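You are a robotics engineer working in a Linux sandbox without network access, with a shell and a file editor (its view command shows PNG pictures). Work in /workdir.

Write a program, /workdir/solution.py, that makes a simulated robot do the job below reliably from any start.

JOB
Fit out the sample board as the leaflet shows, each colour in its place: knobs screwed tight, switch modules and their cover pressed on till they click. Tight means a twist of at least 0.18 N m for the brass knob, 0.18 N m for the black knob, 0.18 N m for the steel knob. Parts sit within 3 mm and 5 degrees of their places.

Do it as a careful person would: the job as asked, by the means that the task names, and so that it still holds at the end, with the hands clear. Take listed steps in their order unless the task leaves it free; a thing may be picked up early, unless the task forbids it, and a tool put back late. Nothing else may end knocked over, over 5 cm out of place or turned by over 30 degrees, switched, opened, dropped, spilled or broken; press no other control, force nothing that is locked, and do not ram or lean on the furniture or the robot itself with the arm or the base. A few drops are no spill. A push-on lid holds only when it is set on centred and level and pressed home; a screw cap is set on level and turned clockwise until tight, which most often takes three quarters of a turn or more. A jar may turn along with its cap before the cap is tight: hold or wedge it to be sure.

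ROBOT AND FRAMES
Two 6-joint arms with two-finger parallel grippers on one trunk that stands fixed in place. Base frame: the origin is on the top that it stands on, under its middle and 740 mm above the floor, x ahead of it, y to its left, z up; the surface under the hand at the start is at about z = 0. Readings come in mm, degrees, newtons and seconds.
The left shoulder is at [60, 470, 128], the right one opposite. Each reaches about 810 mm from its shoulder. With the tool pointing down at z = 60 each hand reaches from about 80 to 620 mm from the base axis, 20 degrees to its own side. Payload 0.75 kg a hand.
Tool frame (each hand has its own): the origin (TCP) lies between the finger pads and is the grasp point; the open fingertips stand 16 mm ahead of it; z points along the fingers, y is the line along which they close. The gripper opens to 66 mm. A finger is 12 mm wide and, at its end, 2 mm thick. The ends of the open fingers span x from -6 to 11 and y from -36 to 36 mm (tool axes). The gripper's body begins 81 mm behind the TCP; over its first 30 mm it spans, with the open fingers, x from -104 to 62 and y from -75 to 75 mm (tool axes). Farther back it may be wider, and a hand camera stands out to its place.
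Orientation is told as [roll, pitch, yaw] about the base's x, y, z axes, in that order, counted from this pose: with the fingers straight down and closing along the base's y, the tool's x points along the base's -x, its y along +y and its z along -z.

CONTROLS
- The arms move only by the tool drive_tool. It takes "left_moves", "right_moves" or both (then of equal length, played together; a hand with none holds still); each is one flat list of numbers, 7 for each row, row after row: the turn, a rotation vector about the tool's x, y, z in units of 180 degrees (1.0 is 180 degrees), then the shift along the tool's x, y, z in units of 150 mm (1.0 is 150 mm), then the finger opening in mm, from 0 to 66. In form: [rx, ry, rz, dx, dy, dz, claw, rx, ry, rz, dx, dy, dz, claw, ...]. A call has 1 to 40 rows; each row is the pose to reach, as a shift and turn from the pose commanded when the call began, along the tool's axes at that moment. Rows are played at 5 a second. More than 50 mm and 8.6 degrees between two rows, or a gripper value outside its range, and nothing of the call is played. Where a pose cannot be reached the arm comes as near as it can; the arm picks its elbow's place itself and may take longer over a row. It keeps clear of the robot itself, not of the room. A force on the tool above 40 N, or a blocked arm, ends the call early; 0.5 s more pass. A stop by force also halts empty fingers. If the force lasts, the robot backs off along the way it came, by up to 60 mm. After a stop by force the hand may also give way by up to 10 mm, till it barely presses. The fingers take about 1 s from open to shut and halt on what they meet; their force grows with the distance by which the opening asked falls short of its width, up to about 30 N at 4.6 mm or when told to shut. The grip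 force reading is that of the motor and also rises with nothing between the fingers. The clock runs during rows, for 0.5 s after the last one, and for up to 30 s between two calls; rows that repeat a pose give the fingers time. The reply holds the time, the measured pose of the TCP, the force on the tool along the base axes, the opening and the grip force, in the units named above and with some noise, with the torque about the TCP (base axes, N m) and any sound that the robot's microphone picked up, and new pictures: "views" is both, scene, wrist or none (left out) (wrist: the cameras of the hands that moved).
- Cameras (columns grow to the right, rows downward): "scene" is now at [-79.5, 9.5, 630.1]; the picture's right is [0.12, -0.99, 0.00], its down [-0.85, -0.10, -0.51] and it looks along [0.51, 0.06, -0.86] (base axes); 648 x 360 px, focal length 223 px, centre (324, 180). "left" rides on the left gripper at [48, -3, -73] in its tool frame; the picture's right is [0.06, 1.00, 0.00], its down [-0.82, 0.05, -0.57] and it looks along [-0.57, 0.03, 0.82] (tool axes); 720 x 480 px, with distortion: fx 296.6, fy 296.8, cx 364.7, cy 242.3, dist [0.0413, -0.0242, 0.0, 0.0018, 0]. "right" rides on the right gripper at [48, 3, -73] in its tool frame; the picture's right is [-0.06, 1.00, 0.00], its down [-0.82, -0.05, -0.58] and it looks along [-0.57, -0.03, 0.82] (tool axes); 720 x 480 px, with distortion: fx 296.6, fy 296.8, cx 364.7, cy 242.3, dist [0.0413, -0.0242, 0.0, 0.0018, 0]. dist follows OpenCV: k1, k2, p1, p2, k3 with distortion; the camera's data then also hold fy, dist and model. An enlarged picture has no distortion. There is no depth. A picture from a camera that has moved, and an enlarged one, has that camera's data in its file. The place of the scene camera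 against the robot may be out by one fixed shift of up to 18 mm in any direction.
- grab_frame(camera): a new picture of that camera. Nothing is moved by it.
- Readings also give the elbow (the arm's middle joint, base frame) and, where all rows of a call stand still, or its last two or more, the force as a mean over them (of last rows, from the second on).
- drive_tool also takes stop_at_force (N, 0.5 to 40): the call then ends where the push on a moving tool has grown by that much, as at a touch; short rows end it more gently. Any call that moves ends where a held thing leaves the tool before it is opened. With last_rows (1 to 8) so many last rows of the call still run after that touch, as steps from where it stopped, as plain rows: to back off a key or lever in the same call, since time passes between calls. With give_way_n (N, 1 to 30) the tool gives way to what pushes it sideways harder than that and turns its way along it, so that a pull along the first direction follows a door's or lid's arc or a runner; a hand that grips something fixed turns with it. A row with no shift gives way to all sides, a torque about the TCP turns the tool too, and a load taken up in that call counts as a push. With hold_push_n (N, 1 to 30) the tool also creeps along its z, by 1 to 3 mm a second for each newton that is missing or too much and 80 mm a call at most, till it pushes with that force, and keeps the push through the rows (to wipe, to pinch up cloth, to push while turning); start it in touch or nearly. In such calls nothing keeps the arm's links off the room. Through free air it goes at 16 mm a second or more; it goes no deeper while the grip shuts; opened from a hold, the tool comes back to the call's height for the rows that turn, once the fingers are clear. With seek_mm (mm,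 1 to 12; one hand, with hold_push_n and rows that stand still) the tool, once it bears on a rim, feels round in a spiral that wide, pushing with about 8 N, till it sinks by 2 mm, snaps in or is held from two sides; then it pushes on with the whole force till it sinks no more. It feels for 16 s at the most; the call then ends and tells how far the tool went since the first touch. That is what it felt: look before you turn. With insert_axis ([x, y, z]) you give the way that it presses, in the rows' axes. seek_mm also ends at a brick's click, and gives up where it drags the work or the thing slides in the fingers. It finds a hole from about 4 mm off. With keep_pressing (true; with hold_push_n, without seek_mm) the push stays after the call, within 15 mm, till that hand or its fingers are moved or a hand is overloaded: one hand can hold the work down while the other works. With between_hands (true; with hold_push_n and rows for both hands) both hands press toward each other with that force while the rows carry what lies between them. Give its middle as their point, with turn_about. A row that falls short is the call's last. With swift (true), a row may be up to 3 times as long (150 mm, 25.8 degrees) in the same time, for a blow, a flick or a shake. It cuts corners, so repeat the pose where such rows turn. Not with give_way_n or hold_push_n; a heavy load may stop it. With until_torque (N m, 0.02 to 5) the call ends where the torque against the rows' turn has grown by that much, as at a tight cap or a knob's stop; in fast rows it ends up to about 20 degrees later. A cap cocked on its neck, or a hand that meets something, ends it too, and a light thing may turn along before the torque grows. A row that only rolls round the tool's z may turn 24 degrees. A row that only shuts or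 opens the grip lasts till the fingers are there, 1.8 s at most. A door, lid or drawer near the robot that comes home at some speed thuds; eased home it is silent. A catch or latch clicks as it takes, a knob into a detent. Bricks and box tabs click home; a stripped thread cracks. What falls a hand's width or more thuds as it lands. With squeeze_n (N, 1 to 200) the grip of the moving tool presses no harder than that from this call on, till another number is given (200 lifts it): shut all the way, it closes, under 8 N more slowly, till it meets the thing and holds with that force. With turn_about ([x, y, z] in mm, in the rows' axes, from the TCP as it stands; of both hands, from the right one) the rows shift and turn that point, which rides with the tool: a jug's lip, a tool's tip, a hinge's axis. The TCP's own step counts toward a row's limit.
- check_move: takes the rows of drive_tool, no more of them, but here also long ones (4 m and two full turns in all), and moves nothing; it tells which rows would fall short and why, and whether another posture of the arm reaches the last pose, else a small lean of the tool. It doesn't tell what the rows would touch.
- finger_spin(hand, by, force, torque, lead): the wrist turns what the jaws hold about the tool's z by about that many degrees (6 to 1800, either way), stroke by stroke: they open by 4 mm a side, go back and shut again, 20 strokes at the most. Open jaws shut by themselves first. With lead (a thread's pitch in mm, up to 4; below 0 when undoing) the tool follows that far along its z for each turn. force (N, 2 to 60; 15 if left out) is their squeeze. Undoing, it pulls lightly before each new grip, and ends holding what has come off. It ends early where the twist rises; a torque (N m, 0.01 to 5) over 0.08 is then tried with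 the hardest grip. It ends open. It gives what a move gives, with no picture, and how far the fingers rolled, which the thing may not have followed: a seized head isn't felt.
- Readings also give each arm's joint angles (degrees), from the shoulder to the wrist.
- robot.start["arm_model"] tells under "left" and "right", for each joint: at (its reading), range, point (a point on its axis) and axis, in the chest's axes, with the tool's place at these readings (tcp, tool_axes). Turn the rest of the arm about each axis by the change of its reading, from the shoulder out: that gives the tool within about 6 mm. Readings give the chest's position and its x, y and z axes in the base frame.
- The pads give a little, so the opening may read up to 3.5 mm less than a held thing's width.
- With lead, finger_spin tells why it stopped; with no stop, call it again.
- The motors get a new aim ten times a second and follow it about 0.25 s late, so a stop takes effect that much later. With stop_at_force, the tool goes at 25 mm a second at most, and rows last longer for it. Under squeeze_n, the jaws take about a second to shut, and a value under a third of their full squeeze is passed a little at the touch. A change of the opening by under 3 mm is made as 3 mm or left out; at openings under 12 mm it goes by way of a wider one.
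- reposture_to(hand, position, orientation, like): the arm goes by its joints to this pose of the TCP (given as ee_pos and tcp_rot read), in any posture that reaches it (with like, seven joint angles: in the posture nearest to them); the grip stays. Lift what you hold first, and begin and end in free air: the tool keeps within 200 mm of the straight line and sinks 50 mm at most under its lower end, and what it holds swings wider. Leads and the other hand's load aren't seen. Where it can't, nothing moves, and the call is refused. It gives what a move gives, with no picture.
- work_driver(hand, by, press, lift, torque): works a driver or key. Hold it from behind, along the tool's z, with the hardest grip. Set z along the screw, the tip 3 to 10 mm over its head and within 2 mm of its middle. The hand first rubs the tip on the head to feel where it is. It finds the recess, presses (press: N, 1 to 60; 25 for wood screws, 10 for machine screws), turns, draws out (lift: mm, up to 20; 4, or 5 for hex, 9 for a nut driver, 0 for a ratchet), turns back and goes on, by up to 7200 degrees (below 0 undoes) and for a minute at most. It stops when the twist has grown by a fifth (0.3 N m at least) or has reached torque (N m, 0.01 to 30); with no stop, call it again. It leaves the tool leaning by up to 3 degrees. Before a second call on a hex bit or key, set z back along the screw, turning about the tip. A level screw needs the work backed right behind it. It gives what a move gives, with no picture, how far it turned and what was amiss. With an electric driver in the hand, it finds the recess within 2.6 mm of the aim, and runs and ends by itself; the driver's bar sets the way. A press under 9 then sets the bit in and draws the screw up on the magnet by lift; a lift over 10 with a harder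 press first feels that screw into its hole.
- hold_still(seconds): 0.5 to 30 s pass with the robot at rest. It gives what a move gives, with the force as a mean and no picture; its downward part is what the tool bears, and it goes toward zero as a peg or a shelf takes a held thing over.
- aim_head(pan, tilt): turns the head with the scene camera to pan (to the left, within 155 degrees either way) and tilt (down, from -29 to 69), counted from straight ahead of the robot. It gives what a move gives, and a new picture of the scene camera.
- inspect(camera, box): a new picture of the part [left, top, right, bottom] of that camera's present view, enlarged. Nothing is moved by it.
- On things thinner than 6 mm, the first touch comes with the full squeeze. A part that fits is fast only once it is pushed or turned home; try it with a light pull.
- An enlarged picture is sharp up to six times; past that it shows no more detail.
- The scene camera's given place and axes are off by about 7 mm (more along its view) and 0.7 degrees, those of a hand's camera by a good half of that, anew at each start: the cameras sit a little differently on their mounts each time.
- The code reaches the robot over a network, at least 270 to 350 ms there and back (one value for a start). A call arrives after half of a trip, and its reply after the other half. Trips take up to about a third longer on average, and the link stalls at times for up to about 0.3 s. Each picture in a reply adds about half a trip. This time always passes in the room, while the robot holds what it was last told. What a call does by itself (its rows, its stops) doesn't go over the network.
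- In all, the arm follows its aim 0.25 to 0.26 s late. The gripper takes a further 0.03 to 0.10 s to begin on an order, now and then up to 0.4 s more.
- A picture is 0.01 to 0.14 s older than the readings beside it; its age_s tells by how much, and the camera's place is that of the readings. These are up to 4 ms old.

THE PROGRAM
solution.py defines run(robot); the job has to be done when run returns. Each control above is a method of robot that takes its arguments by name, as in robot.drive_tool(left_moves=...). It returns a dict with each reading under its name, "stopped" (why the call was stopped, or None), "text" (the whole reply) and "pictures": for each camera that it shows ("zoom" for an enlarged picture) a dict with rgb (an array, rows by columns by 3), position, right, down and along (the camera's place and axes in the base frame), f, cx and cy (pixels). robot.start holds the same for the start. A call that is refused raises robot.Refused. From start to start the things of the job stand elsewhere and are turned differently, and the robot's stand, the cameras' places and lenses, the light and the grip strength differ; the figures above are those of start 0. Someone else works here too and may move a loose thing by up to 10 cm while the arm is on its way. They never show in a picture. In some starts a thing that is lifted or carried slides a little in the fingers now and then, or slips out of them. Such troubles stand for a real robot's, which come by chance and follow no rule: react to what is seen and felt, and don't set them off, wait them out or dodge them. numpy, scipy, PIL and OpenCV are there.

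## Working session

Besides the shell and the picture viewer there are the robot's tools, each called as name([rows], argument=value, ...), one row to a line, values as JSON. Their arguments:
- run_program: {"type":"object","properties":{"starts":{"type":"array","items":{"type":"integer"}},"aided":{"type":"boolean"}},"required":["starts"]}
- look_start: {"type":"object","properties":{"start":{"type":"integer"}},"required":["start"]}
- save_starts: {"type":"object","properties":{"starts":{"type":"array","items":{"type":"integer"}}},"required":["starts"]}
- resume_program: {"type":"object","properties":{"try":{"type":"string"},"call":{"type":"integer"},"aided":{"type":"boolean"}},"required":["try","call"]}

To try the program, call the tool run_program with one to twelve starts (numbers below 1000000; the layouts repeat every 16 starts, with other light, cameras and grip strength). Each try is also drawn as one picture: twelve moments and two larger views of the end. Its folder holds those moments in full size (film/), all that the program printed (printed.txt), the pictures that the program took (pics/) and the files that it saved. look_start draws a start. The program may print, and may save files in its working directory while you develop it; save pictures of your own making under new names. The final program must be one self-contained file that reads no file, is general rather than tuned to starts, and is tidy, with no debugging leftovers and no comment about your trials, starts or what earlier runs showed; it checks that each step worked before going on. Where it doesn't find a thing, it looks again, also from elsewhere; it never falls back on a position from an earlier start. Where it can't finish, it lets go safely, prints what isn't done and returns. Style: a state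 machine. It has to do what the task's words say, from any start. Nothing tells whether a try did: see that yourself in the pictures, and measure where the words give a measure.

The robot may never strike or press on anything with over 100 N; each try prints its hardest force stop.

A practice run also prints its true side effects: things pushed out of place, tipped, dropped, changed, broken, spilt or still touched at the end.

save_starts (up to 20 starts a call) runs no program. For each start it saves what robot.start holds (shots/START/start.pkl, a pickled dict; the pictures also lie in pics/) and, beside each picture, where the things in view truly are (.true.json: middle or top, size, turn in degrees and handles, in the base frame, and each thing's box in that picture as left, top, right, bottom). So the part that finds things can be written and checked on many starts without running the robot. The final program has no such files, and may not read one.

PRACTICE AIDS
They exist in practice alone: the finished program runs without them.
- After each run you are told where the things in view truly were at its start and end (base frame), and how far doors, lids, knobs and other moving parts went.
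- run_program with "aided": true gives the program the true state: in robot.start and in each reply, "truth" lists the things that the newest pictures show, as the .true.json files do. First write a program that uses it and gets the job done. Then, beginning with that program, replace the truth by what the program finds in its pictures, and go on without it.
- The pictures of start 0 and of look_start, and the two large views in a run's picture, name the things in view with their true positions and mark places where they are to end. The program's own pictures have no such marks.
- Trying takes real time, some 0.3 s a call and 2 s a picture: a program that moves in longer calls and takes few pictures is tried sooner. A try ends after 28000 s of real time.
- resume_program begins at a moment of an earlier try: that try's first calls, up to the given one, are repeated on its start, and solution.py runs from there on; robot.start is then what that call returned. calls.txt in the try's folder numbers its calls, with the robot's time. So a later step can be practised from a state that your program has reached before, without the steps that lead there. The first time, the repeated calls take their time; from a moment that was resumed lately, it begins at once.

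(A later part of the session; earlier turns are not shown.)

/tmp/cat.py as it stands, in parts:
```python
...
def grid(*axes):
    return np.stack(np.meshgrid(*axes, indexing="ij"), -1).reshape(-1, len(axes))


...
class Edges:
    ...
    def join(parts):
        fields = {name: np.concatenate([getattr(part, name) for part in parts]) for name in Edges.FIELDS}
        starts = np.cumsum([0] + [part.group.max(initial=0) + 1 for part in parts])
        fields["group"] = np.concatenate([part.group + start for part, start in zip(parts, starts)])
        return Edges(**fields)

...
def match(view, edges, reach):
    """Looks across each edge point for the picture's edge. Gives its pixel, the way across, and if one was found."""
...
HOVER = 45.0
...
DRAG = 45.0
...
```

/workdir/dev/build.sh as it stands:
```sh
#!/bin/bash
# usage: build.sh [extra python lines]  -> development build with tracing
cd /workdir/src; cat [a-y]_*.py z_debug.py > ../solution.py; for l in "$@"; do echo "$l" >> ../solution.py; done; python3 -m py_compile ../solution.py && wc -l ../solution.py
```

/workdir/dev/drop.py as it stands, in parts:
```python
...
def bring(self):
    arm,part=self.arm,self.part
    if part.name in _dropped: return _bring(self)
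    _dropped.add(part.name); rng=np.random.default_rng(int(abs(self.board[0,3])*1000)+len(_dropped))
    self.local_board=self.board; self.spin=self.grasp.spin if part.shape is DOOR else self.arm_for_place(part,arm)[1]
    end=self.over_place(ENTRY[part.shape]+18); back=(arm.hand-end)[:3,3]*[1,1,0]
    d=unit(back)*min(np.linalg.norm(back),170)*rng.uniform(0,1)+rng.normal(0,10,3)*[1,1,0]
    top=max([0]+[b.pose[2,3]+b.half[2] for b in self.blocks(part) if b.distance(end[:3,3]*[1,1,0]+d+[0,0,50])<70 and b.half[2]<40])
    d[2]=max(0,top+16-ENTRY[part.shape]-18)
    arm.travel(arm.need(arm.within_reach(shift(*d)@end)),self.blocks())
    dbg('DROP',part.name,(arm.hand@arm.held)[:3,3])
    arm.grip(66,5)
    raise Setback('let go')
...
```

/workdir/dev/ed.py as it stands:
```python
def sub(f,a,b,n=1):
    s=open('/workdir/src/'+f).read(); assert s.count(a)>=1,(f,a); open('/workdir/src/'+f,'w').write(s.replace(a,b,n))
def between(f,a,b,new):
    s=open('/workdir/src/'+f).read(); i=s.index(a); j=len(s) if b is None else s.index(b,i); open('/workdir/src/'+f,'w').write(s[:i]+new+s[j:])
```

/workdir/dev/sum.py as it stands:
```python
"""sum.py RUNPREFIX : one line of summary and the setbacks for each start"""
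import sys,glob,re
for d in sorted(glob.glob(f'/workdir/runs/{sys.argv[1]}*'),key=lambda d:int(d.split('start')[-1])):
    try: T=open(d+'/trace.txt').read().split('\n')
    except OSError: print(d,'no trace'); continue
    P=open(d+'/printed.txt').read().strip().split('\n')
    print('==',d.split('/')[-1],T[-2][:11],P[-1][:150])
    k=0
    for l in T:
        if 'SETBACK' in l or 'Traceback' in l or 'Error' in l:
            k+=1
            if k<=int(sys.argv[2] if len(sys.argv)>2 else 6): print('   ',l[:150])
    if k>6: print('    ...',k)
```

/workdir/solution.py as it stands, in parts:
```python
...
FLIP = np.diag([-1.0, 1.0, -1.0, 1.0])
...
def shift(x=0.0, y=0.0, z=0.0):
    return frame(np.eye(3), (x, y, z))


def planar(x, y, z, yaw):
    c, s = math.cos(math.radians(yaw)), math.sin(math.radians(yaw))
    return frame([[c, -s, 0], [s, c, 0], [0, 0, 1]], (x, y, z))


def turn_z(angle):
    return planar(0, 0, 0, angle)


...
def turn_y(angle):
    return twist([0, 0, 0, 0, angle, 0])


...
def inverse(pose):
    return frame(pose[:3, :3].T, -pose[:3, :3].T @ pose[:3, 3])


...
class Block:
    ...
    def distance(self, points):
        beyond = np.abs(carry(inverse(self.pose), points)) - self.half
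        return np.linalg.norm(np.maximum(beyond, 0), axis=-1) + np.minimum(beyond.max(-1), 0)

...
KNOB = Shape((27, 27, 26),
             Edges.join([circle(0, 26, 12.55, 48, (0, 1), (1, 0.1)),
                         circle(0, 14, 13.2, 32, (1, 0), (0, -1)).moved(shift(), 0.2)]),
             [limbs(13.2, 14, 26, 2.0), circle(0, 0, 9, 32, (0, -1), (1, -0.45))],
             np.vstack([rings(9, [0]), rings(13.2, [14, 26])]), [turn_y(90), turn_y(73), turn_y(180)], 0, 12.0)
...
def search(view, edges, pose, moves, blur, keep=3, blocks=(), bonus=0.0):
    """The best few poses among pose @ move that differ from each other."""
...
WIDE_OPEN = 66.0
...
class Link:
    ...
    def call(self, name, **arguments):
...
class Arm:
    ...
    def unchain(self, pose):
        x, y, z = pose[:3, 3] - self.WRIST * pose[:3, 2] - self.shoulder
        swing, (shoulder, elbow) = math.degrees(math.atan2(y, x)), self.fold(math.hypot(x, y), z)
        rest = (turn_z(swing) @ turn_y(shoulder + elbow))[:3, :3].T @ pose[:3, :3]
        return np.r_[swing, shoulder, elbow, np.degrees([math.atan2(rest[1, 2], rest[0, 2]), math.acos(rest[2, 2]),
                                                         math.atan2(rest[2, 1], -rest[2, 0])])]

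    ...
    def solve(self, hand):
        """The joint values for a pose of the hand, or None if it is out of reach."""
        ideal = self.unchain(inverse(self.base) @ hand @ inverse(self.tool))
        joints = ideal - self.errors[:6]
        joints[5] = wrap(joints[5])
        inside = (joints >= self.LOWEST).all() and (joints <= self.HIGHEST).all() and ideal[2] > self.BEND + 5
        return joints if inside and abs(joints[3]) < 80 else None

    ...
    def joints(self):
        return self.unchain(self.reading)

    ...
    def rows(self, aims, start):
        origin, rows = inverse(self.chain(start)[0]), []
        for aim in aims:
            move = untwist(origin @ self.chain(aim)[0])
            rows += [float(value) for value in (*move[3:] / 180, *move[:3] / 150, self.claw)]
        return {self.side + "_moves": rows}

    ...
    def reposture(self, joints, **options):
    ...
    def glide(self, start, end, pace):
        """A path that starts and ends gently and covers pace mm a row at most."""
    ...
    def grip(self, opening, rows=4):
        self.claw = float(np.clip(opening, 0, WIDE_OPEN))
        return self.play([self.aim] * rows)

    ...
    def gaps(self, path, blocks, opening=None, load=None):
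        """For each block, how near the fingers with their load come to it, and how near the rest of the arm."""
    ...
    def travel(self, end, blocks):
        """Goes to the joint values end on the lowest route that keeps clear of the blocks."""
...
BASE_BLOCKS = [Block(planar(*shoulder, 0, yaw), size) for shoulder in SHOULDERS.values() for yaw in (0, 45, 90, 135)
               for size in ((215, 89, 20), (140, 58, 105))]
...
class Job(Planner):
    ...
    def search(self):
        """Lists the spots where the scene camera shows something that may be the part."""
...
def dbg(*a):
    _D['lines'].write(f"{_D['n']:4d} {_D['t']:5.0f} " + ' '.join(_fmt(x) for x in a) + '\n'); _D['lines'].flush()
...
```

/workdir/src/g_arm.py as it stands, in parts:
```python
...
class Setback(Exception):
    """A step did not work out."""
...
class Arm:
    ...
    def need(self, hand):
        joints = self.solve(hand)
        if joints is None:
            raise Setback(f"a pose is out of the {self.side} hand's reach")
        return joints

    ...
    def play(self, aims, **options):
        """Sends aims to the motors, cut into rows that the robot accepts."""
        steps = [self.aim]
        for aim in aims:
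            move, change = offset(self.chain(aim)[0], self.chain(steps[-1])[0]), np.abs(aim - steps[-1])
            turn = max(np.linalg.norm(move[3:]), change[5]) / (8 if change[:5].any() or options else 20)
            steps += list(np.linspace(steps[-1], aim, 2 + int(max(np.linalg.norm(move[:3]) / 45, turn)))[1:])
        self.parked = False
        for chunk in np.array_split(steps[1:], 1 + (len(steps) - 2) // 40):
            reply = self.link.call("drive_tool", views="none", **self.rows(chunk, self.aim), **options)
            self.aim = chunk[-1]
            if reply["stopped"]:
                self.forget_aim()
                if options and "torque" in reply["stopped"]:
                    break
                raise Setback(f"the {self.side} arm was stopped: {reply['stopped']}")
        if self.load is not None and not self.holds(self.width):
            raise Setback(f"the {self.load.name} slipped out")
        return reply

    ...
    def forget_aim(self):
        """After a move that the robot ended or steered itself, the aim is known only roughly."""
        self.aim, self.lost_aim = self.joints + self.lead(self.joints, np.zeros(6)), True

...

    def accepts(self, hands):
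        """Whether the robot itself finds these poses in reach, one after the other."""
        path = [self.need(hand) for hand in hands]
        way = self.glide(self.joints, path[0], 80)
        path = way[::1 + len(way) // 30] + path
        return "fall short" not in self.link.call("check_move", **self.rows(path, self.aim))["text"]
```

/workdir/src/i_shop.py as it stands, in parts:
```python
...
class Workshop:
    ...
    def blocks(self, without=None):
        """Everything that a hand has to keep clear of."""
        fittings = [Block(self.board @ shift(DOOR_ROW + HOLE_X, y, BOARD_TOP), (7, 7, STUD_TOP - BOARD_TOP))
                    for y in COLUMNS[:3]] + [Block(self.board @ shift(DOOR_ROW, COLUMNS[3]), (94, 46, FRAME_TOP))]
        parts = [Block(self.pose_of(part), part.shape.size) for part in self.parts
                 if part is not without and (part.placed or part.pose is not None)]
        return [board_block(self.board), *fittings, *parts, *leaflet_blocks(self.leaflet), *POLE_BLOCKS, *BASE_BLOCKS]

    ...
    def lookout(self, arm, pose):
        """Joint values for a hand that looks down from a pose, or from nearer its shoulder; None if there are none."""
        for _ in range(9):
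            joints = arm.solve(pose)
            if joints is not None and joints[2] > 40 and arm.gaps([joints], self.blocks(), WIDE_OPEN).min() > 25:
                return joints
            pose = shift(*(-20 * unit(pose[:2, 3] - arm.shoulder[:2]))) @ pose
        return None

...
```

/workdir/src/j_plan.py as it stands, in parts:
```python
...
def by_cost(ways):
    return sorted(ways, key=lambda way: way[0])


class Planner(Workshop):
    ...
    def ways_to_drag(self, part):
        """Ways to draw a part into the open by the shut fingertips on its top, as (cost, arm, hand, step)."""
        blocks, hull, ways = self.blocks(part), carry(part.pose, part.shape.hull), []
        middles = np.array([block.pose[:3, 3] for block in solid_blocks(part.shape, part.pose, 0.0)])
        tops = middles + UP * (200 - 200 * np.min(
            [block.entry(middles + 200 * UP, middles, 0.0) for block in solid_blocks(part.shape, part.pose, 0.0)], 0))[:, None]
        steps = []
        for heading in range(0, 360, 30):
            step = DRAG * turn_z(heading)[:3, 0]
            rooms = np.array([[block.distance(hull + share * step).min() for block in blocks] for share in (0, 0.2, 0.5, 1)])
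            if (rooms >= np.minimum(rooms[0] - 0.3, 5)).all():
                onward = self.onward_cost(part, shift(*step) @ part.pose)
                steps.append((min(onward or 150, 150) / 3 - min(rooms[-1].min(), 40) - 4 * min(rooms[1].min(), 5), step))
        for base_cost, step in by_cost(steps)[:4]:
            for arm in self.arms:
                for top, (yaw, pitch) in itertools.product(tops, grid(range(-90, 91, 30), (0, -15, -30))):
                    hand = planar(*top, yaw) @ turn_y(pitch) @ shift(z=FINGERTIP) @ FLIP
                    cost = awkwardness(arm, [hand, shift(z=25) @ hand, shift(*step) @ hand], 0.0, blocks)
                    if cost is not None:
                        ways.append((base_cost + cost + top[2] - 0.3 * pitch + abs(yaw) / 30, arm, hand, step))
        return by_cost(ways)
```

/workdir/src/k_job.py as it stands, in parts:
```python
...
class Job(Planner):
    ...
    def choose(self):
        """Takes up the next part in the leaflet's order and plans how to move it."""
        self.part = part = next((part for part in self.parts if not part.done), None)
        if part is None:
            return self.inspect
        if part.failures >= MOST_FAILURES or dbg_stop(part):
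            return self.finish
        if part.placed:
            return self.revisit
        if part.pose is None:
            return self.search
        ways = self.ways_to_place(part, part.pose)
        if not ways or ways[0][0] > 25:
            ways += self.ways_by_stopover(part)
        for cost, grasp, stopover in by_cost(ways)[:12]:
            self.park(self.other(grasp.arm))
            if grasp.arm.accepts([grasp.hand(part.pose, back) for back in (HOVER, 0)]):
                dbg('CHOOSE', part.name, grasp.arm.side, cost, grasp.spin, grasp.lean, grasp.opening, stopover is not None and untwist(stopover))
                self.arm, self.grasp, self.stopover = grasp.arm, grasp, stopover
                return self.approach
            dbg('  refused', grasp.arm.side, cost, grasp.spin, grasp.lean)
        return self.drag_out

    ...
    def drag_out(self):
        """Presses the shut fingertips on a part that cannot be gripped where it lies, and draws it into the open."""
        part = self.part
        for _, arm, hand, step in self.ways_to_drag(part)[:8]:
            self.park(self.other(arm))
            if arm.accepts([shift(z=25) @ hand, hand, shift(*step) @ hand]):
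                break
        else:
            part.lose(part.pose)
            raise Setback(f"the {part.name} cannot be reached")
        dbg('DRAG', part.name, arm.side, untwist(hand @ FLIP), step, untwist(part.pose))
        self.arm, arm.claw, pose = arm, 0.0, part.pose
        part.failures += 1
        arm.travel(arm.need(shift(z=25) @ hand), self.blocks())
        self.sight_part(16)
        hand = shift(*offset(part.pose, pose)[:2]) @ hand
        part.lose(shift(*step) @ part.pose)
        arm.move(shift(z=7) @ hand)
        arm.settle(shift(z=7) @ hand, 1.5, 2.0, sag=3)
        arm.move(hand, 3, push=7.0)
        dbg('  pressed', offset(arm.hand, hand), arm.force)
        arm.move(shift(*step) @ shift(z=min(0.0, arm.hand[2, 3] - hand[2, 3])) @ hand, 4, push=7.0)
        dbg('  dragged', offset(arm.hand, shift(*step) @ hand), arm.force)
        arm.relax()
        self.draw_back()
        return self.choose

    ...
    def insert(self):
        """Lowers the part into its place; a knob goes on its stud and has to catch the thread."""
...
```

```bash
cd /workdir; cat > dev/x_base.py <<'E'

def EXPERIMENT(job):
    import re
    arm=job.arms[1]; out=[]
    arm.reposture(arm.unchain(shift(330,-470,120)@FLIP))
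    for opening in (66,):
      arm.grip(opening)
      for pitch in (0,25,-25):
        for z in (20,45,70,110):
          line=[]
          for yaw in range(-150,151,30):
            R=np.arange(280,100,-6.0); path=[arm.solve(planar(60+r,-470,z,yaw)@turn_y(pitch)@FLIP) for r in R]
            n=next((i for i,j in enumerate(path) if j is None),len(path))
            if n==0: line.append('   -   '); continue
            way=arm.glide(arm.joints,path[0],80); way=way[::1+len(way)//8]
            t=job.link.call('check_move',**arm.rows(way+path[:n],arm.aim))['text']
            m=re.search(r'row[s]? (\d+)',t) if 'fall short' in t else None
            if m:
                i=int(m.group(1))-1-len(way); g=arm.gaps([path[max(i,0)]],BASE_BLOCKS,opening).min(0)
                line.append(f'{R[max(i,0)]:3.0f}/{g[1]:3.0f}'); out.append(t)
            else: line.append(f'<{R[n-1]:3.0f}   ')
          print(pitch,z,*line)
    print(out[0][:300])
E
dev/build.sh; cat dev/x_base.py >> solution.py
```

```text
2494 ../solution.py
```

run_program(starts=[52], aided=true)

```text
start 52: the program ran to its end; ended at 46 s after 134 calls; force stops 0; side effects: none; picture: runs/024_start52/film.png
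truly, at the start (base frame, mm): marble sample middle [348.0, -282.0, 10.0], turned -9.0 degrees; granite sample middle [500.0, -295.0, 10.0], turned -111.0 degrees; limestone sample middle [356.0, -370.0, 10.0], turned 81.0 degrees; terrazzo sample middle [128.0, -229.0, 10.0], turned 102.0 degrees; blue door sample middle [131.0, 160.0, 9.0], turned 173.0 degrees; white door sample middle [393.0, 234.0, 9.0], turned -87.0 degrees; green door sample middle [362.0, 439.0, 9.0], turned -138.0 degrees; brass knob middle [534.0, 320.0, 13.0], turned -5.0 degrees; black knob middle [172.0, 268.0, 13.0], turned -110.0 degrees; steel knob middle [533.0, 276.0, 13.0], turned -2.0 degrees; switch module middle [412.0, -231.0, 14.0], turned 80.0 degrees; switch module middle [268.0, -335.0, 14.0], turned 6.0 degrees; switch cover middle [222.0, -495.0, 5.0], turned 147.0 degrees; sample board middle [310.0, -15.0, 23.0], turned -90.0 degrees; leaflet middle [587.0, 1.0, 133.0], turned -90.0 degrees
truly, at the end (base frame, mm): marble sample middle [348.0, -282.0, 10.0], turned -9.0 degrees; granite sample middle [500.0, -295.0, 10.0], turned -111.0 degrees; limestone sample middle [356.0, -370.0, 10.0], turned 81.0 degrees; terrazzo sample middle [128.0, -229.0, 10.0], turned 102.0 degrees; blue door sample middle [131.0, 160.0, 9.0], turned 173.0 degrees; white door sample middle [393.0, 234.0, 9.0], turned -87.0 degrees; green door sample middle [362.0, 439.0, 9.0], turned -138.0 degrees; brass knob middle [534.0, 320.0, 13.0], turned -5.0 degrees; black knob middle [172.0, 268.0, 13.0], turned -110.0 degrees; steel knob middle [533.0, 276.0, 13.0], turned -2.0 degrees; switch module middle [412.0, -231.0, 14.0], turned 80.0 degrees; switch module middle [268.0, -335.0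, 14.0], turned 6.0 degrees; switch cover middle [222.0, -495.0, 5.0], turned 147.0 degrees; sample board middle [310.0, -15.0, 23.0], turned -90.0 degrees; leaflet middle [587.0, 1.0, 133.0], turned -90.0 degrees
0 20 154/ -4 166/ -4 166/ 21 166/  0 160/  3 130/ -7 154/ -2 166/  0 166/ 21 166/ -4 160/ -4
0 45 148/ 21 160/ 21 166/ 30 166/ 21 154/ 13 124/  2 148/  7 160/ 21 166/ 30 166/ 21 154/ 21
0 70 136/ 46 148/ 46 154/ 47 154/ 45 142/ 27 118/ 27 136/ 27 148/ 42 154/ 47 154/ 46 142/ 46
0 110 <106    <106    <106    <106    <106    <106    <106    <106    <106    <106    <106   
25 20 238/  7 190/ 15 178/ 33 160/ 20 136/ 23 112/  5 136/ 23 160/ 20 178/ 33 190/ 15 238/  7
25 45 196/-23 178/  9 166/ 26 154/ 38 136/ 34 118/ 28 136/ 34 154/ 38 160/ 21 178/  9 178/-28
25 70 154/ -6 160/  4 160/ 41 148/ 56 136/ 56 118/ 52 136/ 56 148/ 56 154/ 39 160/  4 154/ -6
25 110 112/ 34 106/ 35 <106    <106    <106    <106    <106    <106    106/ 56 118/ 35 118/ 34
-25 20 136/ 25 154/ 19 178/ 33 190/ 15 184/-11 196/ 21 190/ -7 190/ 15 178/ 33 160/ 21 136/ 25
-25 45 136/ 46 154/ 36 160/ 21 178/  7 178/ -8 154/ -6 172/ -9 178/  7 166/ 26 154/ 36 136/ 46
-25 70 130/ 68 148/ 57 154/ 39 160/ 12 154/ -3 136/ -8 148/ -5 160/ 12 160/ 42 148/ 57 136/ 70
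-25 110 <106    <106    <106    118/ 35 118/ 32 <106    106/ 32 106/ 32 106/ 55 <106    <106   
right hand would fall short: row 30, 31, 32, 33, 34, 35, 36, 37, 38 (row 30: the arm would meet the robot's body; short by 8.0 mm and 0.0 degrees; no clear posture reaches the last pose from here)
```

```bash
cd /workdir; grep -B3 -A3 "out of reach, appr" runs/022_start38/trace.txt | cut -c1-220; python3 - <<'E'
import sys; sys.path.insert(0,'dev')
from ed import *
between('g_arm.py','    def accepts(self, hands):',None,'''    def accepts(self, hands):
        """Whether the robot itself finds these poses in reach, one after the other, with a little room to spare."""
        around = [self.solve(shift(x, y) @ hand) for hand in hands for x, y in grid([-4, 4], [-4, 4])]
        way = self.glide(self.joints, self.need(hands[0]), 80)
        path = way[::1 + len(way) // 24] + [joints for joints in around if joints is not None]
        return "fall short" not in self.link.call("check_move", **self.rows(path, self.aim))["text"]


''')
sub('g_arm.py','''            if reply["stopped"]:
                self.forget_aim()
                if options and "torque" in reply["stopped"]:
                    break
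                raise Setback(f"the {self.side} arm was stopped: {reply['stopped']}")
''','''            trouble = reply["stopped"] or ("out of reach" in reply["text"] and "a row fell short")
            if trouble:
                self.forget_aim()
                if options and "torque" in trouble:
                    break
                raise Setback(f"the {self.side} arm was stopped: {trouble}")
''')
sub('k_job.py','for back in (HOVER, 0)]','for back in (HOVER, 20, 0)]')
sub('k_job.py','by_cost(ways)[:12]:','by_cost(ways)[:25]:')
sub('j_plan.py','(0, -15, -30))):','range(-30, 31, 15))):')
sub('j_plan.py','top[2] - 0.3 * pitch +','top[2] + 0.3 * abs(pitch) +')
sub('k_job.py','self.ways_to_drag(part)[:8]','self.ways_to_drag(part)[:60:3]')
E
cd dev; python3 sum.py 023 | grep -v "^==" | wc -l; python3 story.py 023_start52 'steel knob' 60 --all | cut -c1-170 | head -30
```

```text
 182   349 STATE examine marble sample
 182   349   travel left short -31.39 1 None None
 183   362   travel right short -12.20 1 None None
 184   367    >> drive_tool None right hand out of reach, approached as far as the arm can: row 17 (row 17: the arm would meet the robot's body; short by 4.0 mm and 2.0 degrees)
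 186   368   travel right short -16.99 1 None None
 189   373   travel right short -11.68 1 None None
 192   378      fallen 0 [169.89 -548.95 -5.43] 15 0.23 -0.28 85 -12.53
10
== 023_start52 steel knob
 653 CHOOSE left 38.1 100 (0 20) 43.0 [245.9 22.9 41.0 -0.0 -0.0 -99.6] 
 656  see [-1.41 1.82 0.78 0.00 0.01 -0.08] 1.00 0.82 48 
 659  see [-0.20 -0.16 -0.31 -0.03 0.01 0.03] 0.96 0.70 46 
 675 CHOOSE right 5.3 100 (0 0) 43.0 False 
 678  see [0.61 -0.43 1.10 -0.03 -0.00 -0.10] 1.00 0.90 59 
 681  see [-0.29 0.01 0.48 0.01 0.02 -0.03] 1.00 0.92 59 
 711 SETBACK insert the is askew between the fingers <[330 -60 63] y109 t8>
 722 CHOOSE right 5.5 0 (0 0) 43.0 False 
 725  see [-0.19 -0.69 0.06 0.03 -0.03 0.00] 0.97 0.80 57 
 728  see [-0.25 0.17 0.76 0.00 -0.05 -0.07] 0.97 0.80 57 
```

```bash
cd /workdir; python3 - <<'E'
import sys; sys.path.insert(0,'dev')
from ed import *
sub('i_shop.py','''            if joints is not None and joints[2] > 40 and arm.gaps([joints], self.blocks(), WIDE_OPEN).min() > 25:
''','''            if (joints is not None and joints[2] > 40 and arm.gaps([joints], self.blocks(), WIDE_OPEN).min() > 25
                    and arm.accepts([pose])):
''')
s=open('dev/drop.py').read()
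a=s.index("    end=self.over_place"); b=s.index("    dbg('DROP'")
s=s[:a]+'''    side=arm.sign; w=part.shape.size[1]/2
    if rng.uniform()<0.7: P=planar(rng.uniform(-100,70),side*(175+rng.uniform(-0.2,1.0)*w),0,0)
    else: P=planar(-115-rng.uniform(-0.2,1.0)*w,side*rng.uniform(0,150),0,90*side*(part.shape is not KNOB))
    goal=self.board@shift(z=36)@P@turn_z(self.spin)@inverse(arm.held@turn_z(self.grasp.spin))
    if arm.solve(goal) is None or min(b.distance(goal[:3,3]-[0,0,25]) for b in self.blocks(part)[1:])<25 or not arm.accepts([goal]): return _bring(self)
    arm.travel(arm.need(goal),self.blocks())
'''+s[b:]
open('dev/edge.py','w').write(s)
E
dev/build.sh; cat dev/edge.py >> solution.py; python3 -m py_compile solution.py
```

```text
2496 ../solution.py
```

run_program(starts=[68,64,67,69,71,77], aided=true)

```text
start 68: the program ran to its end; ended at 1545 s after 958 calls; force stops 0; side effects: none; picture: runs/025_start68/film.png
truly, at the start (base frame, mm): marble sample middle [348.0, -282.0, 10.0], turned -9.0 degrees; granite sample middle [500.0, -295.0, 10.0], turned -111.0 degrees; limestone sample middle [356.0, -370.0, 10.0], turned 81.0 degrees; terrazzo sample middle [128.0, -229.0, 10.0], turned 102.0 degrees; blue door sample middle [131.0, 160.0, 9.0], turned 173.0 degrees; white door sample middle [393.0, 234.0, 9.0], turned -87.0 degrees; green door sample middle [362.0, 439.0, 9.0], turned -138.0 degrees; brass knob middle [534.0, 320.0, 13.0], turned -5.0 degrees; black knob middle [172.0, 268.0, 13.0], turned -110.0 degrees; steel knob middle [533.0, 276.0, 13.0], turned -2.0 degrees; switch module middle [412.0, -231.0, 14.0], turned 80.0 degrees; switch module middle [268.0, -335.0, 14.0], turned 6.0 degrees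; switch cover middle [222.0, -495.0, 5.0], turned 147.0 degrees; sample board middle [310.0, -15.0, 23.0], turned -90.0 degrees; leaflet middle [587.0, 1.0, 133.0], turned -90.0 degrees
truly, at the end (base frame, mm):

start 64: the program ran to its end; ended at 4677 s after 2934 calls; force stops 1, the hardest at 42 N; side effects: none; picture: runs/025_start64/film.png
truly, at the start (base frame, mm): marble sample middle [529.0, -302.0, 10.0], turned 63.0 degrees; granite sample middle [140.0, 42.0, 10.0], turned -173.0 degrees; limestone sample middle [177.0, -358.0, 10.0], turned -46.0 degrees; terrazzo sample middle [540.0, -432.0, 10.0], turned -75.0 degrees; blue door sample middle [130.0, 283.0, 9.0], turned 103.0 degrees; white door sample middle [446.0, 315.0, 9.0], turned -105.0 degrees; green door sample middle [264.0, 321.0, 9.0], turned -69.0 degrees; brass knob middle [253.0, 399.0, 13.0], turned -167.0 degrees; black knob middle [396.0, 456.0, 13.0], turned 111.0 degrees; steel knob middle [366.0, 398.0, 13.0], turned 176.0 degrees; switch module middle [289.0, -298.0, 14.0], turned 3.0 degrees; switch module middle [523.0, -131.0, 14.0], turned 163.0 degrees; switch cover middle [403.0, -233.0, 5.0], turned 92.0 degrees; sample board middle [360.0, 35.0, 23.0], turned -90.0 degrees; leaflet middle [654.0, 35.0, 133.0], turned -90.0 degrees
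truly, at the end (base frame, mm): marble sample middle [292.0, 161.0, 31.0], turned -179.0 degrees; granite sample middle [292.0, 76.0, 31.0], turned 0.0 degrees; limestone sample middle [293.0, -9.0, 31.0], turned -180.0 degrees; terrazzo sample middle [294.0, -94.0, 31.0], turned -179.0 degrees; blue door sample middle [398.0, 161.0, 30.0], turned -89.0 degrees; white door sample middle [398.0, 77.0, 30.0], turned -90.0 degrees; green door sample middle [377.0, -167.0, 9.0], turned -90.0 degrees; brass knob middle [378.0, 161.0, 52.0], turned 100.0 degrees; black knob middle [379.0, 76.0, 52.0], turned 108.0 degrees; steel knob middle [379.0, -9.0, 52.0], turned 103.0 degrees; switch module middle [414.0, -165.0, 32.0], turned 104.0 degrees; switch module middle [511.0, -169.0, 14.0], turned 163.0 degrees; switch cover middle [400.0, -93.0, 32.0], turned -90.0 degrees

start 67: the program ran to its end; ended at 4453 s after 2839 calls; force stops 1, the hardest at 41 N; side effects: none; picture: runs/025_start67/film.png
truly, at the start (base frame, mm): marble sample middle [460.0, -344.0, 10.0], turned 71.0 degrees; granite sample middle [235.0, -469.0, 10.0], turned -176.0 degrees; limestone sample middle [122.0, -330.0, 10.0], turned -174.0 degrees; terrazzo sample middle [322.0, -429.0, 10.0], turned 47.0 degrees; blue door sample middle [50.0, 146.0, 9.0], turned 24.0 degrees; white door sample middle [437.0, 244.0, 9.0], turned -90.0 degrees; green door sample middle [374.0, 375.0, 9.0], turned -48.0 degrees; brass knob middle [215.0, 274.0, 13.0], turned -17.0 degrees; black knob middle [159.0, 215.0, 13.0], turned -48.0 degrees; steel knob middle [414.0, 141.0, 13.0], turned -86.0 degrees; switch module middle [296.0, -356.0, 14.0], turned 72.0 degrees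; switch module middle [39.0, -228.0, 14.0], turned -30.0 degrees; switch cover middle [416.0, -148.0, 5.0], turned -179.0 degrees; sample board middle [260.0, -65.0, 23.0], turned -90.0 degrees; leaflet middle [554.0, -65.0, 133.0], turned -90.0 degrees
truly, at the end (base frame, mm): marble sample middle [189.0, 60.0, 31.0], turned -179.0 degrees; granite sample middle [190.0, -24.0, 31.0], turned 91.0 degrees; limestone sample middle [192.0, -109.0, 31.0], turned 1.0 degrees; terrazzo sample middle [194.0, -194.0, 31.0], turned 91.0 degrees; blue door sample middle [296.0, 62.0, 30.0], turned -89.0 degrees; white door sample middle [297.0, -22.0, 30.0], turned -89.0 degrees; green door sample middle [232.0, -317.0, 9.0], turned 90.0 degrees; brass knob middle [275.0, 62.0, 52.0], turned -17.0 degrees; black knob middle [207.0, 134.0, 13.0], turned 168.0 degrees; steel knob middle [278.0, -108.0, 52.0], turned 65.0 degrees; switch module middle [318.0, -192.0, 32.0], turned -89.0 degrees; switch module middle [281.0, -193.0, 32.0], turned -89.0 degrees; switch cover middle [232.0, -596.0, 27.0], turned 97.0 degrees

start 69: the program ran to its end; ended at 3990 s after 2356 calls; force stops 0; side effects: none; picture: runs/025_start69/film.png
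truly, at the start (base frame, mm): marble sample middle [547.0, -396.0, 10.0], turned -73.0 degrees; granite sample middle [443.0, -214.0, 10.0], turned -103.0 degrees; limestone sample middle [118.0, -192.0, 10.0], turned 121.0 degrees; terrazzo sample middle [287.0, -231.0, 10.0], turned -75.0 degrees; blue door sample middle [142.0, 321.0, 9.0], turned -165.0 degrees; white door sample middle [421.0, 323.0, 9.0], turned -85.0 degrees; green door sample middle [270.0, 284.0, 9.0], turned -89.0 degrees; brass knob middle [519.0, 326.0, 13.0], turned -149.0 degrees; black knob middle [297.0, 382.0, 13.0], turned -115.0 degrees; steel knob middle [555.0, 413.0, 13.0], turned 105.0 degrees; switch module middle [343.0, -420.0, 14.0], turned 33.0 degrees; switch module middle [215.0, -295.0, 14.0], turned -156.0 degrees; switch cover middle [586.0, -243.0, 5.0], turned -158.0 degrees; sample board middle [360.0, 35.0, 23.0], turned -90.0 degrees; leaflet middle [624.0, 55.0, 133.0], turned -96.0 degrees
truly, at the end (base frame, mm): marble sample middle [292.0, 160.0, 31.0], turned 1.0 degrees; granite sample middle [292.0, 76.0, 31.0], turned 1.0 degrees; limestone sample middle [293.0, -10.0, 31.0], turned 0.0 degrees; terrazzo sample middle [293.0, -95.0, 31.0], turned -180.0 degrees; blue door sample middle [303.0, 224.0, 26.0], turned -89.0 degrees; white door sample middle [398.0, 77.0, 30.0], turned -89.0 degrees; green door sample middle [399.0, -8.0, 30.0], turned -90.0 degrees; brass knob middle [378.0, 161.0, 52.0], turned -117.0 degrees; black knob middle [378.0, 76.0, 52.0], turned -65.0 degrees; steel knob middle [379.0, -9.0, 52.0], turned -87.0 degrees; switch module middle [381.0, -94.0, 32.0], turned 91.0 degrees; switch module middle [418.0, -93.0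, 32.0], turned -90.0 degrees; switch cover middle [400.0, -93.0, 32.0], turned 90.0 degrees

start 71: the program ran to its end; ended at 3242 s after 1945 calls; force stops 0; side effects: none; picture: runs/025_start71/film.png
truly, at the start (base frame, mm): marble sample middle [216.0, -418.0, 10.0], turned 6.0 degrees; granite sample middle [376.0, -322.0, 10.0], turned -40.0 degrees; limestone sample middle [168.0, -80.0, 10.0], turned -165.0 degrees; terrazzo sample middle [190.0, -235.0, 10.0], turned 7.0 degrees; blue door sample middle [233.0, 244.0, 9.0], turned -169.0 degrees; white door sample middle [436.0, 210.0, 9.0], turned -163.0 degrees; green door sample middle [517.0, 378.0, 9.0], turned -67.0 degrees; brass knob middle [319.0, 287.0, 13.0], turned 69.0 degrees; black knob middle [537.0, 274.0, 13.0], turned -89.0 degrees; steel knob middle [251.0, 365.0, 13.0], turned -124.0 degrees; switch module middle [105.0, -322.0, 14.0], turned 142.0 degrees; switch module middle [344.0, -425.0, 14.0], turned -147.0 degrees; switch cover middle [524.0, -367.0, 5.0], turned 121.0 degrees; sample board middle [360.0, -65.0, 23.0], turned -90.0 degrees; leaflet middle [601.0, -63.0, 133.0], turned -92.0 degrees
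truly, at the end (base frame, mm): marble sample middle [284.0, 61.0, 31.0], turned -89.0 degrees; granite sample middle [286.0, -24.0, 31.0], turned 2.0 degrees; limestone sample middle [288.0, -109.0, 31.0], turned -178.0 degrees; terrazzo sample middle [291.0, -193.0, 31.0], turned 91.0 degrees; blue door sample middle [389.0, 64.0, 30.0], turned -89.0 degrees; white door sample middle [392.0, -21.0, 30.0], turned -88.0 degrees; green door sample middle [254.0, -293.0, 9.0], turned -107.0 degrees; brass knob middle [370.0, 63.0, 52.0], turned -86.0 degrees; black knob middle [435.0, -369.0, 14.0], turned 155.0 degrees; steel knob middle [374.0, -107.0, 52.0], turned -85.0 degrees; switch module middle [415.0, -191.0, 32.0], turned 91.0 degrees; switch module middle [378.0, -192.0, 32.0], turned -89.0 degrees; switch cover middle [396.0, -191.0, 32.0], turned 91.0 degrees

start 77: the program ran to its end; ended at 3014 s after 1789 calls; force stops 0; side effects: none; picture: runs/025_start77/film.png
truly, at the start (base frame, mm): marble sample middle [421.0, -341.0, 10.0], turned 91.0 degrees; granite sample middle [155.0, -23.0, 10.0], turned 96.0 degrees; limestone sample middle [445.0, -423.0, 10.0], turned -70.0 degrees; terrazzo sample middle [134.0, -123.0, 10.0], turned -168.0 degrees; blue door sample middle [217.0, 382.0, 9.0], turned -75.0 degrees; white door sample middle [421.0, 315.0, 9.0], turned -21.0 degrees; green door sample middle [303.0, 278.0, 9.0], turned -103.0 degrees; brass knob middle [353.0, 434.0, 13.0], turned -121.0 degrees; black knob middle [540.0, 273.0, 13.0], turned -109.0 degrees; steel knob middle [649.0, 275.0, 13.0], turned 6.0 degrees; switch module middle [200.0, -103.0, 14.0], turned -20.0 degrees; switch module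 middle [210.0, -220.0, 14.0], turned 69.0 degrees; switch cover middle [402.0, -228.0, 5.0], turned -52.0 degrees; sample board middle [360.0, 35.0, 23.0], turned -90.0 degrees; leaflet middle [622.0, -28.0, 133.0], turned -84.0 degrees
truly, at the end (base frame, mm): marble sample middle [293.0, 160.0, 31.0], turned 179.0 degrees; granite sample middle [293.0, 76.0, 31.0], turned 0.0 degrees; limestone sample middle [294.0, -10.0, 31.0], turned -90.0 degrees; terrazzo sample middle [294.0, -94.0, 31.0], turned -180.0 degrees; blue door sample middle [414.0, 227.0, 25.0], turned -90.0 degrees; white door sample middle [400.0, 75.0, 30.0], turned -90.0 degrees; green door sample middle [400.0, -9.0, 30.0], turned -90.0 degrees; brass knob middle [379.0, 161.0, 52.0], turned -51.0 degrees; black knob middle [292.0, -11.0, 54.0], turned -86.0 degrees; steel knob middle [293.0, -179.0, 14.0], turned 4.0 degrees; switch module middle [357.0, -158.0, 17.0], turned 99.0 degrees; switch module middle [210.0, -220.0, 14.0], turned 69.0 degrees; switch cover middle [400.0, -94.0, 32.0], turned -90.0 degrees
```

```bash
cd /workdir/dev; tail -12 ../runs/025_start68/trace.txt | cut -c1-200; grep -h "GIVEN UP" ../runs/025_*/trace.txt | wc -l; grep -c DROP ../runs/025_*/trace.txt; cat story.py | head -30; grep -h -A3 "DRAG" ../runs/025_*/trace.txt | grep -c DRAG
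```

```text
 931  1491 STATE recover brass knob
 932  1493 SETBACK recover there is no room to put the brass knob down
 932  1493 STATE recover brass knob
 933  1494 SETBACK recover there is no room to put the brass knob down
 933  1494 STATE recover brass knob
 934  1496 SETBACK recover there is no room to put the brass knob down
 934  1496 STATE recover brass knob
 935  1498 SETBACK recover there is no room to put the brass knob down
 935  1498 STATE recover brass knob
 936  1500 SETBACK recover there is no room to put the brass knob down
 936  1500 STATE finish brass knob
 957  1540   travel left short -33.40 1 None None
15
../runs/025_start64/trace.txt:10
../runs/025_start67/trace.txt:11
../runs/025_start68/trace.txt:7
../runs/025_start69/trace.txt:9
../runs/025_start71/trace.txt:9
../runs/025_start77/trace.txt:9
"""story.py RUN 'part name' [max lines] : what happened to a part, with the truth"""
import sys,re,pickle
run,name=sys.argv[1:3]; most=int(sys.argv[3]) if len(sys.argv)>3 else 14
L=pickle.load(open(f'/workdir/runs/{run}/log.pkl','rb')); C=L['calls']
key=name.replace('far ','').replace('near ','')
def truth(n):
    for c in reversed(C[:n]):
        t=[t for t in c.get('truth') or [] if key in t['name']]
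        if t: return ' '.join(f"<{[round(v) for v in x['centre']]} y{x['yaw']+90:.0f} t{x.get('tilt')}>" for x in t).replace(',','')
on=False; k=0; print('==',run,name)
for l in open(f'/workdir/runs/{run}/trace.txt'):
    m=re.match(r'\s*(\d+)\s+\d+ STATE (\w+) (.*)',l)
    if m: on=m.group(3)==name
    if 'CHOOSE '+name in l or (on and re.search('SETBACK|examined|leads|CHOOSE '+name+'|DROP|  see |GIVEN',l) and 'let go' not in l):
        if '--all' not in sys.argv and 'DROP' not in l and k==0 and '022' in run: continue
        k+=1
        if k<=most:
            s=re.sub(r'(\d\.\d)\d',r'\1',l.rstrip()[11:]) if 'see' not in l and 'exam' not in l else l.rstrip()[11:]
            print(l[:4],s.replace(name,'').replace('  ',' ')[:130],truth(int(l.split()[0])) if 'exam' in l or 'SETB' in l else '')
22
```

```bash
cd /workdir/dev; sed -i "s/'DROP'/'DROP','DRAG','pressed','dragged'/" story.py; python3 story.py 025_start64 'green door' 30 | cut -c1-170; python3 story.py 025_start67 'green door' 16 | cut -c1-170
```

```text
  File "/workdir/dev/story.py", line 15
    if '--all' not in sys.argv and 'DROP','DRAG','pressed','dragged' not in l and k==0 and '022' in run: continue
                                         ^
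SyntaxError: invalid syntax
  File "/workdir/dev/story.py", line 15
    if '--all' not in sys.argv and 'DROP','DRAG','pressed','dragged' not in l and k==0 and '022' in run: continue
                                         ^
SyntaxError: invalid syntax
```

```bash
cd /workdir/dev; sed -i "s/'DROP','DRAG','pressed','dragged'/'DROP'/; s/|DROP|/|DROP|DRAG|pressed|dragged|/" story.py; grep -H "GIVEN UP" ../runs/025_*/trace.txt | cut -c18-; python3 story.py 025_start64 'green door' 18 | grep -v leads | cut -c1-150; python3 story.py 025_start67 'green door' 12 | grep -v leads | cut -c1-150
```

```text
64/trace.txt: 849  1347 GIVEN UP green door
64/trace.txt:1970  3281 GIVEN UP far switch module
64/trace.txt:2772  4428 GIVEN UP near switch module
67/trace.txt:1115  1694 GIVEN UP green door
67/trace.txt:1393  2199 GIVEN UP black knob
67/trace.txt:2838  4448 GIVEN UP switch cover
68/trace.txt: 654  1016 GIVEN UP blue door
69/trace.txt: 836  1327 GIVEN UP blue door
71/trace.txt: 870  1331 GIVEN UP green door
71/trace.txt:1262  2065 GIVEN UP black knob
77/trace.txt: 593   952 GIVEN UP blue door
77/trace.txt:1270  2185 GIVEN UP black knob
77/trace.txt:1362  2359 GIVEN UP steel knob
77/trace.txt:1488  2554 GIVEN UP far switch module
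77/trace.txt:1734  2927 GIVEN UP near switch module
== 025_start64 green door
 636 CHOOSE left 40.2 0 (0 0) 66.0 [299.8 -9.7 41.0 0.0 0.0 0.1] 
 639  see [-12.65 3.12 1.67 0.02 0.13 -0.07] 0.27 0.24 26 
 639 SETBACK approach the is not where it was <[195 305 9] y20 t0>
 674  examined [197.31 302.09 12.00] -> [200.27 303.63 10.69] yaw 20.38 tilt 0.23 0.98 0.91 619 <[195 305 9] y20 t0>
 675 CHOOSE left 40.2 0 (0 0) 66.0 [299.8 -9.7 41.0 0.0 0.0 0.1] 
 678  see [0.31 0.35 0.31 0.10 -0.08 0.02] 1.00 0.92 116 
 681  see [0.16 -0.08 -0.19 0.10 -0.05 0.06] 1.00 0.88 116 
 697 CHOOSE right 17.6 0 (0 0) 66.0 False 
 700  see [-0.13 -0.96 0.47 0.03 -0.06 -0.04] 1.00 0.98 122 
 703  see [-0.06 -0.07 0.06 0.08 0.02 0.05] 1.00 0.97 122 
 711 DROP [354.1 -159.4 35.7] 
 712 SETBACK bring the slipped out <[360 -169 9] y-1 t0>
 749  examined [351.31 -170.04 12.00] -> [366.00 -168.81 9.51] yaw -0.68 tilt 0.22 0.95 0.92 510 <[360 -169 9] y-1 t0>
 750 DRAG right [365.9 -168.7 34.5 0.0 0.0 0.0] [45.0 0.0 0.0] [365.9 -168.7 0.5 0.0 0.0 -0.6] 
 753  see [0.05 -0.41 -0.25 -0.00 -0.09 0.12] 0.97 0.94 76 
 755  pressed [-1.8 -2.0 -0.1 -0.5 0.4 -0.1] [-1.1 -2.5 16.4] 
== 025_start67 green door
 684 CHOOSE left 23.1 0 (0 0) 66.0 [186.1 60.3 41.0 0.0 0.0 0.3] 
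 687  see [-0.79 -0.68 0.86 0.05 0.06 0.15] 1.00 0.95 122 
 690  see [-0.04 0.28 -0.05 0.01 -0.10 0.03] 1.00 0.92 122 
 705 CHOOSE right 0.0 0 (0 0) 66.0 False 
 708  see [-0.35 -0.58 0.14 -0.01 0.33 0.02] 0.93 0.90 114 
 711  see [0.60 0.09 -0.13 -0.02 0.05 -0.02] 0.95 0.93 116 
 720 DROP [251.8 -243.3 38.2] 
 721 SETBACK bring the slipped out <[257 -265 28] y-3 t90>
 757  examined [258.45 -269.67 12.00] -> [251.05 -252.01 28.97] yaw -2.30 tilt 52.80 0.49 0.31 299 <[257 -265 28] y-3 t90>
 774  examined [704.30 -464.22 12.00] -> [689.95 -476.98 13.94] yaw 90.03 tilt 26.20 0.35 0.26 187 <[257 -265 28] y-3 t90>
 796  examined [251.17 -244.11 12.00] -> [264.50 -224.13 46.33] yaw -5.35 tilt 0.04 0.43 0.27 253 <[257 -265 28] y-3 t90>
```

```bash
cd /workdir/dev; for s in 64 67 68 69 71 77; do grep -h -A40 "DRAG" ../runs/025_start$s/trace.txt | grep "DRAG\|pressed\|dragged" | head -0; done; python3 - <<'E'
import pickle,re,numpy as np
for s in (64,67,68,69,71,77):
    run=f'025_start{s}'; C=pickle.load(open(f'/workdir/runs/{run}/log.pkl','rb'))['calls']; T=open(f'/workdir/runs/{run}/trace.txt').read().split('\n')
    for i,l in enumerate(T):
        m=re.match(r'\s*(\d+)\s+\d+ DRAG (.*) (left|right) \[(.*?)\] \[(.*?)\]',l)
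        if not m: continue
        n=int(m.group(1)); key=m.group(2).replace('far ','').replace('near ',''); h=np.array(m.group(4).split(),float)
        def tr(cs):
            for c in cs:
                t=[t for t in c.get('truth') or [] if key in t['name'] and np.hypot(*(np.array(t['centre'][:2])-h[:2]))<75]
                if t: return t[0]
        rest=[x for x in T[i+1:i+16] if 'pressed' in x or 'dragged' in x or 'SETB' in x][:2]
        a=tr(reversed(C[:n])); b=tr(C[n+16:n+60])
        print(s,n,key,m.group(5)[:13],a and (a['centre'][2],a['tilt']),'moved',a and b and (np.array(b['centre'])-a['centre']).tolist(),b and b['tilt'],' '.join(x[x.rfind('['):] if '[' in x else x[11:70] for x in rest))
E
```

```text
64 750 green door 45.00 0.00 0. (9.0, 0) moved [27.0, 1.0, 0.0] 0 [-1.10 -2.50 16.40] [-9.60 -5.40 14.20]
64 795 green door 45.00 0.00 0. (9.0, 0) moved [26.0, 0.0, 0.0] 0 [-0.90 -1.40 14.40] [-6.50 -3.10 11.30]
64 840 green door -45.00 0.00 0 (9.0, 0) moved [-36.0, 0.0, 0.0] 0 [-2.50 -1.00 15.10] [4.70 1.80 5.50]
64 1648 switch module -45.00 0.00 0 (32.0, 82) moved [1.0, 4.0, 0.0] 82 SETBACK drag_out the right arm was stopped: stopped in row 
64 2054 switch module -22.50 -38.97 (14.0, 0) moved [-12.0, -38.0, 0.0] 0 [-4.50 -1.50 13.70] [3.30 2.50 6.20]
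64 2832 switch cover -45.00 0.00 0 (5.0, 0) moved [-35.0, 1.0, 0.0] 0 [-1.60 5.20 10.70] [3.60 -3.10 4.60]
67 1296 black knob 22.50 38.97 0 (13.0, 74) moved [4.0, 5.0, 1.0] 90 [-0.20 0.10 0.70] [1.10 -2.20 0.00]
67 1341 black knob -22.50 38.97  (14.0, 90) moved [-24.0, 3.0, -1.0] 71 [-0.80 3.70 13.20] [0.00 -2.10 0.20]
67 1572 steel knob 38.97 -22.50  (13.0, 76) moved None None [0.50 -0.20 1.90] [-1.20 -1.10 0.90]
69 690 blue door -45.00 0.00 0 (27.0, 50) moved [0.0, 0.0, -1.0] 50 [0.50 2.80 3.50] [1.60 1.40 2.90]
69 736 blue door -45.00 0.00 0 (26.0, 50) moved [0.0, 0.0, 0.0] 50 [-0.30 1.70 3.00] [3.00 1.60 2.60]
69 781 blue door -45.00 0.00 0 (26.0, 50) moved [0.0, 0.0, 0.0] 50 [0.30 2.10 4.20] [2.80 2.60 2.80]
69 827 blue door -45.00 0.00 0 (26.0, 50) moved [0.0, 0.0, 0.0] 50 [0.20 3.10 4.50] [1.20 2.20 1.50]
69 2231 switch cover -45.00 0.00 0 (22.0, 42) moved [-2.0, 0.0, -1.0] 40 [-1.20 4.30 16.60] [1.40 -3.00 -0.30]
71 1845 switch cover -38.97 22.50  (5.0, 0) moved [-29.0, 21.0, 0.0] 0 [-0.40 1.90 13.60] [2.40 -4.40 7.10]
77 449 blue door 45.00 0.00 0. (26.0, 47) moved [2.0, -2.0, 0.0] 50 [-0.40 1.80 4.30] [-2.90 5.60 3.50]
77 493 blue door -45.00 0.00 0 (26.0, 50) moved [-2.0, 0.0, 1.0] 52 [-0.40 2.00 2.60] [3.00 2.70 2.20]
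77 538 blue door -38.97 22.50  (27.0, 52) moved [0.0, 0.0, 0.0] 52 [1.00 1.90 5.80] [3.60 -2.50 -1.00]
77 584 blue door -38.97 22.50  (27.0, 52) moved [0.0, 0.0, 0.0] 51 [-0.40 2.80 4.80] [2.20 -0.60 -0.60]
77 1438 switch module -38.97 -22.50 (14.0, 82) moved [0.0, 0.0, 0.0] 82 SETBACK drag_out the far switch module is not where it was
77 1481 switch module -45.00 0.00 0 (14.0, 82) moved [0.0, 0.0, 0.0] 82 SETBACK drag_out the far switch module is not where it was SETBACK approach the near switch module is not where it was
77 1554 switch module -45.00 0.00 0 (14.0, 82) moved [0.0, 0.0, 0.0] 82 SETBACK drag_out the near switch module is not where it was
```

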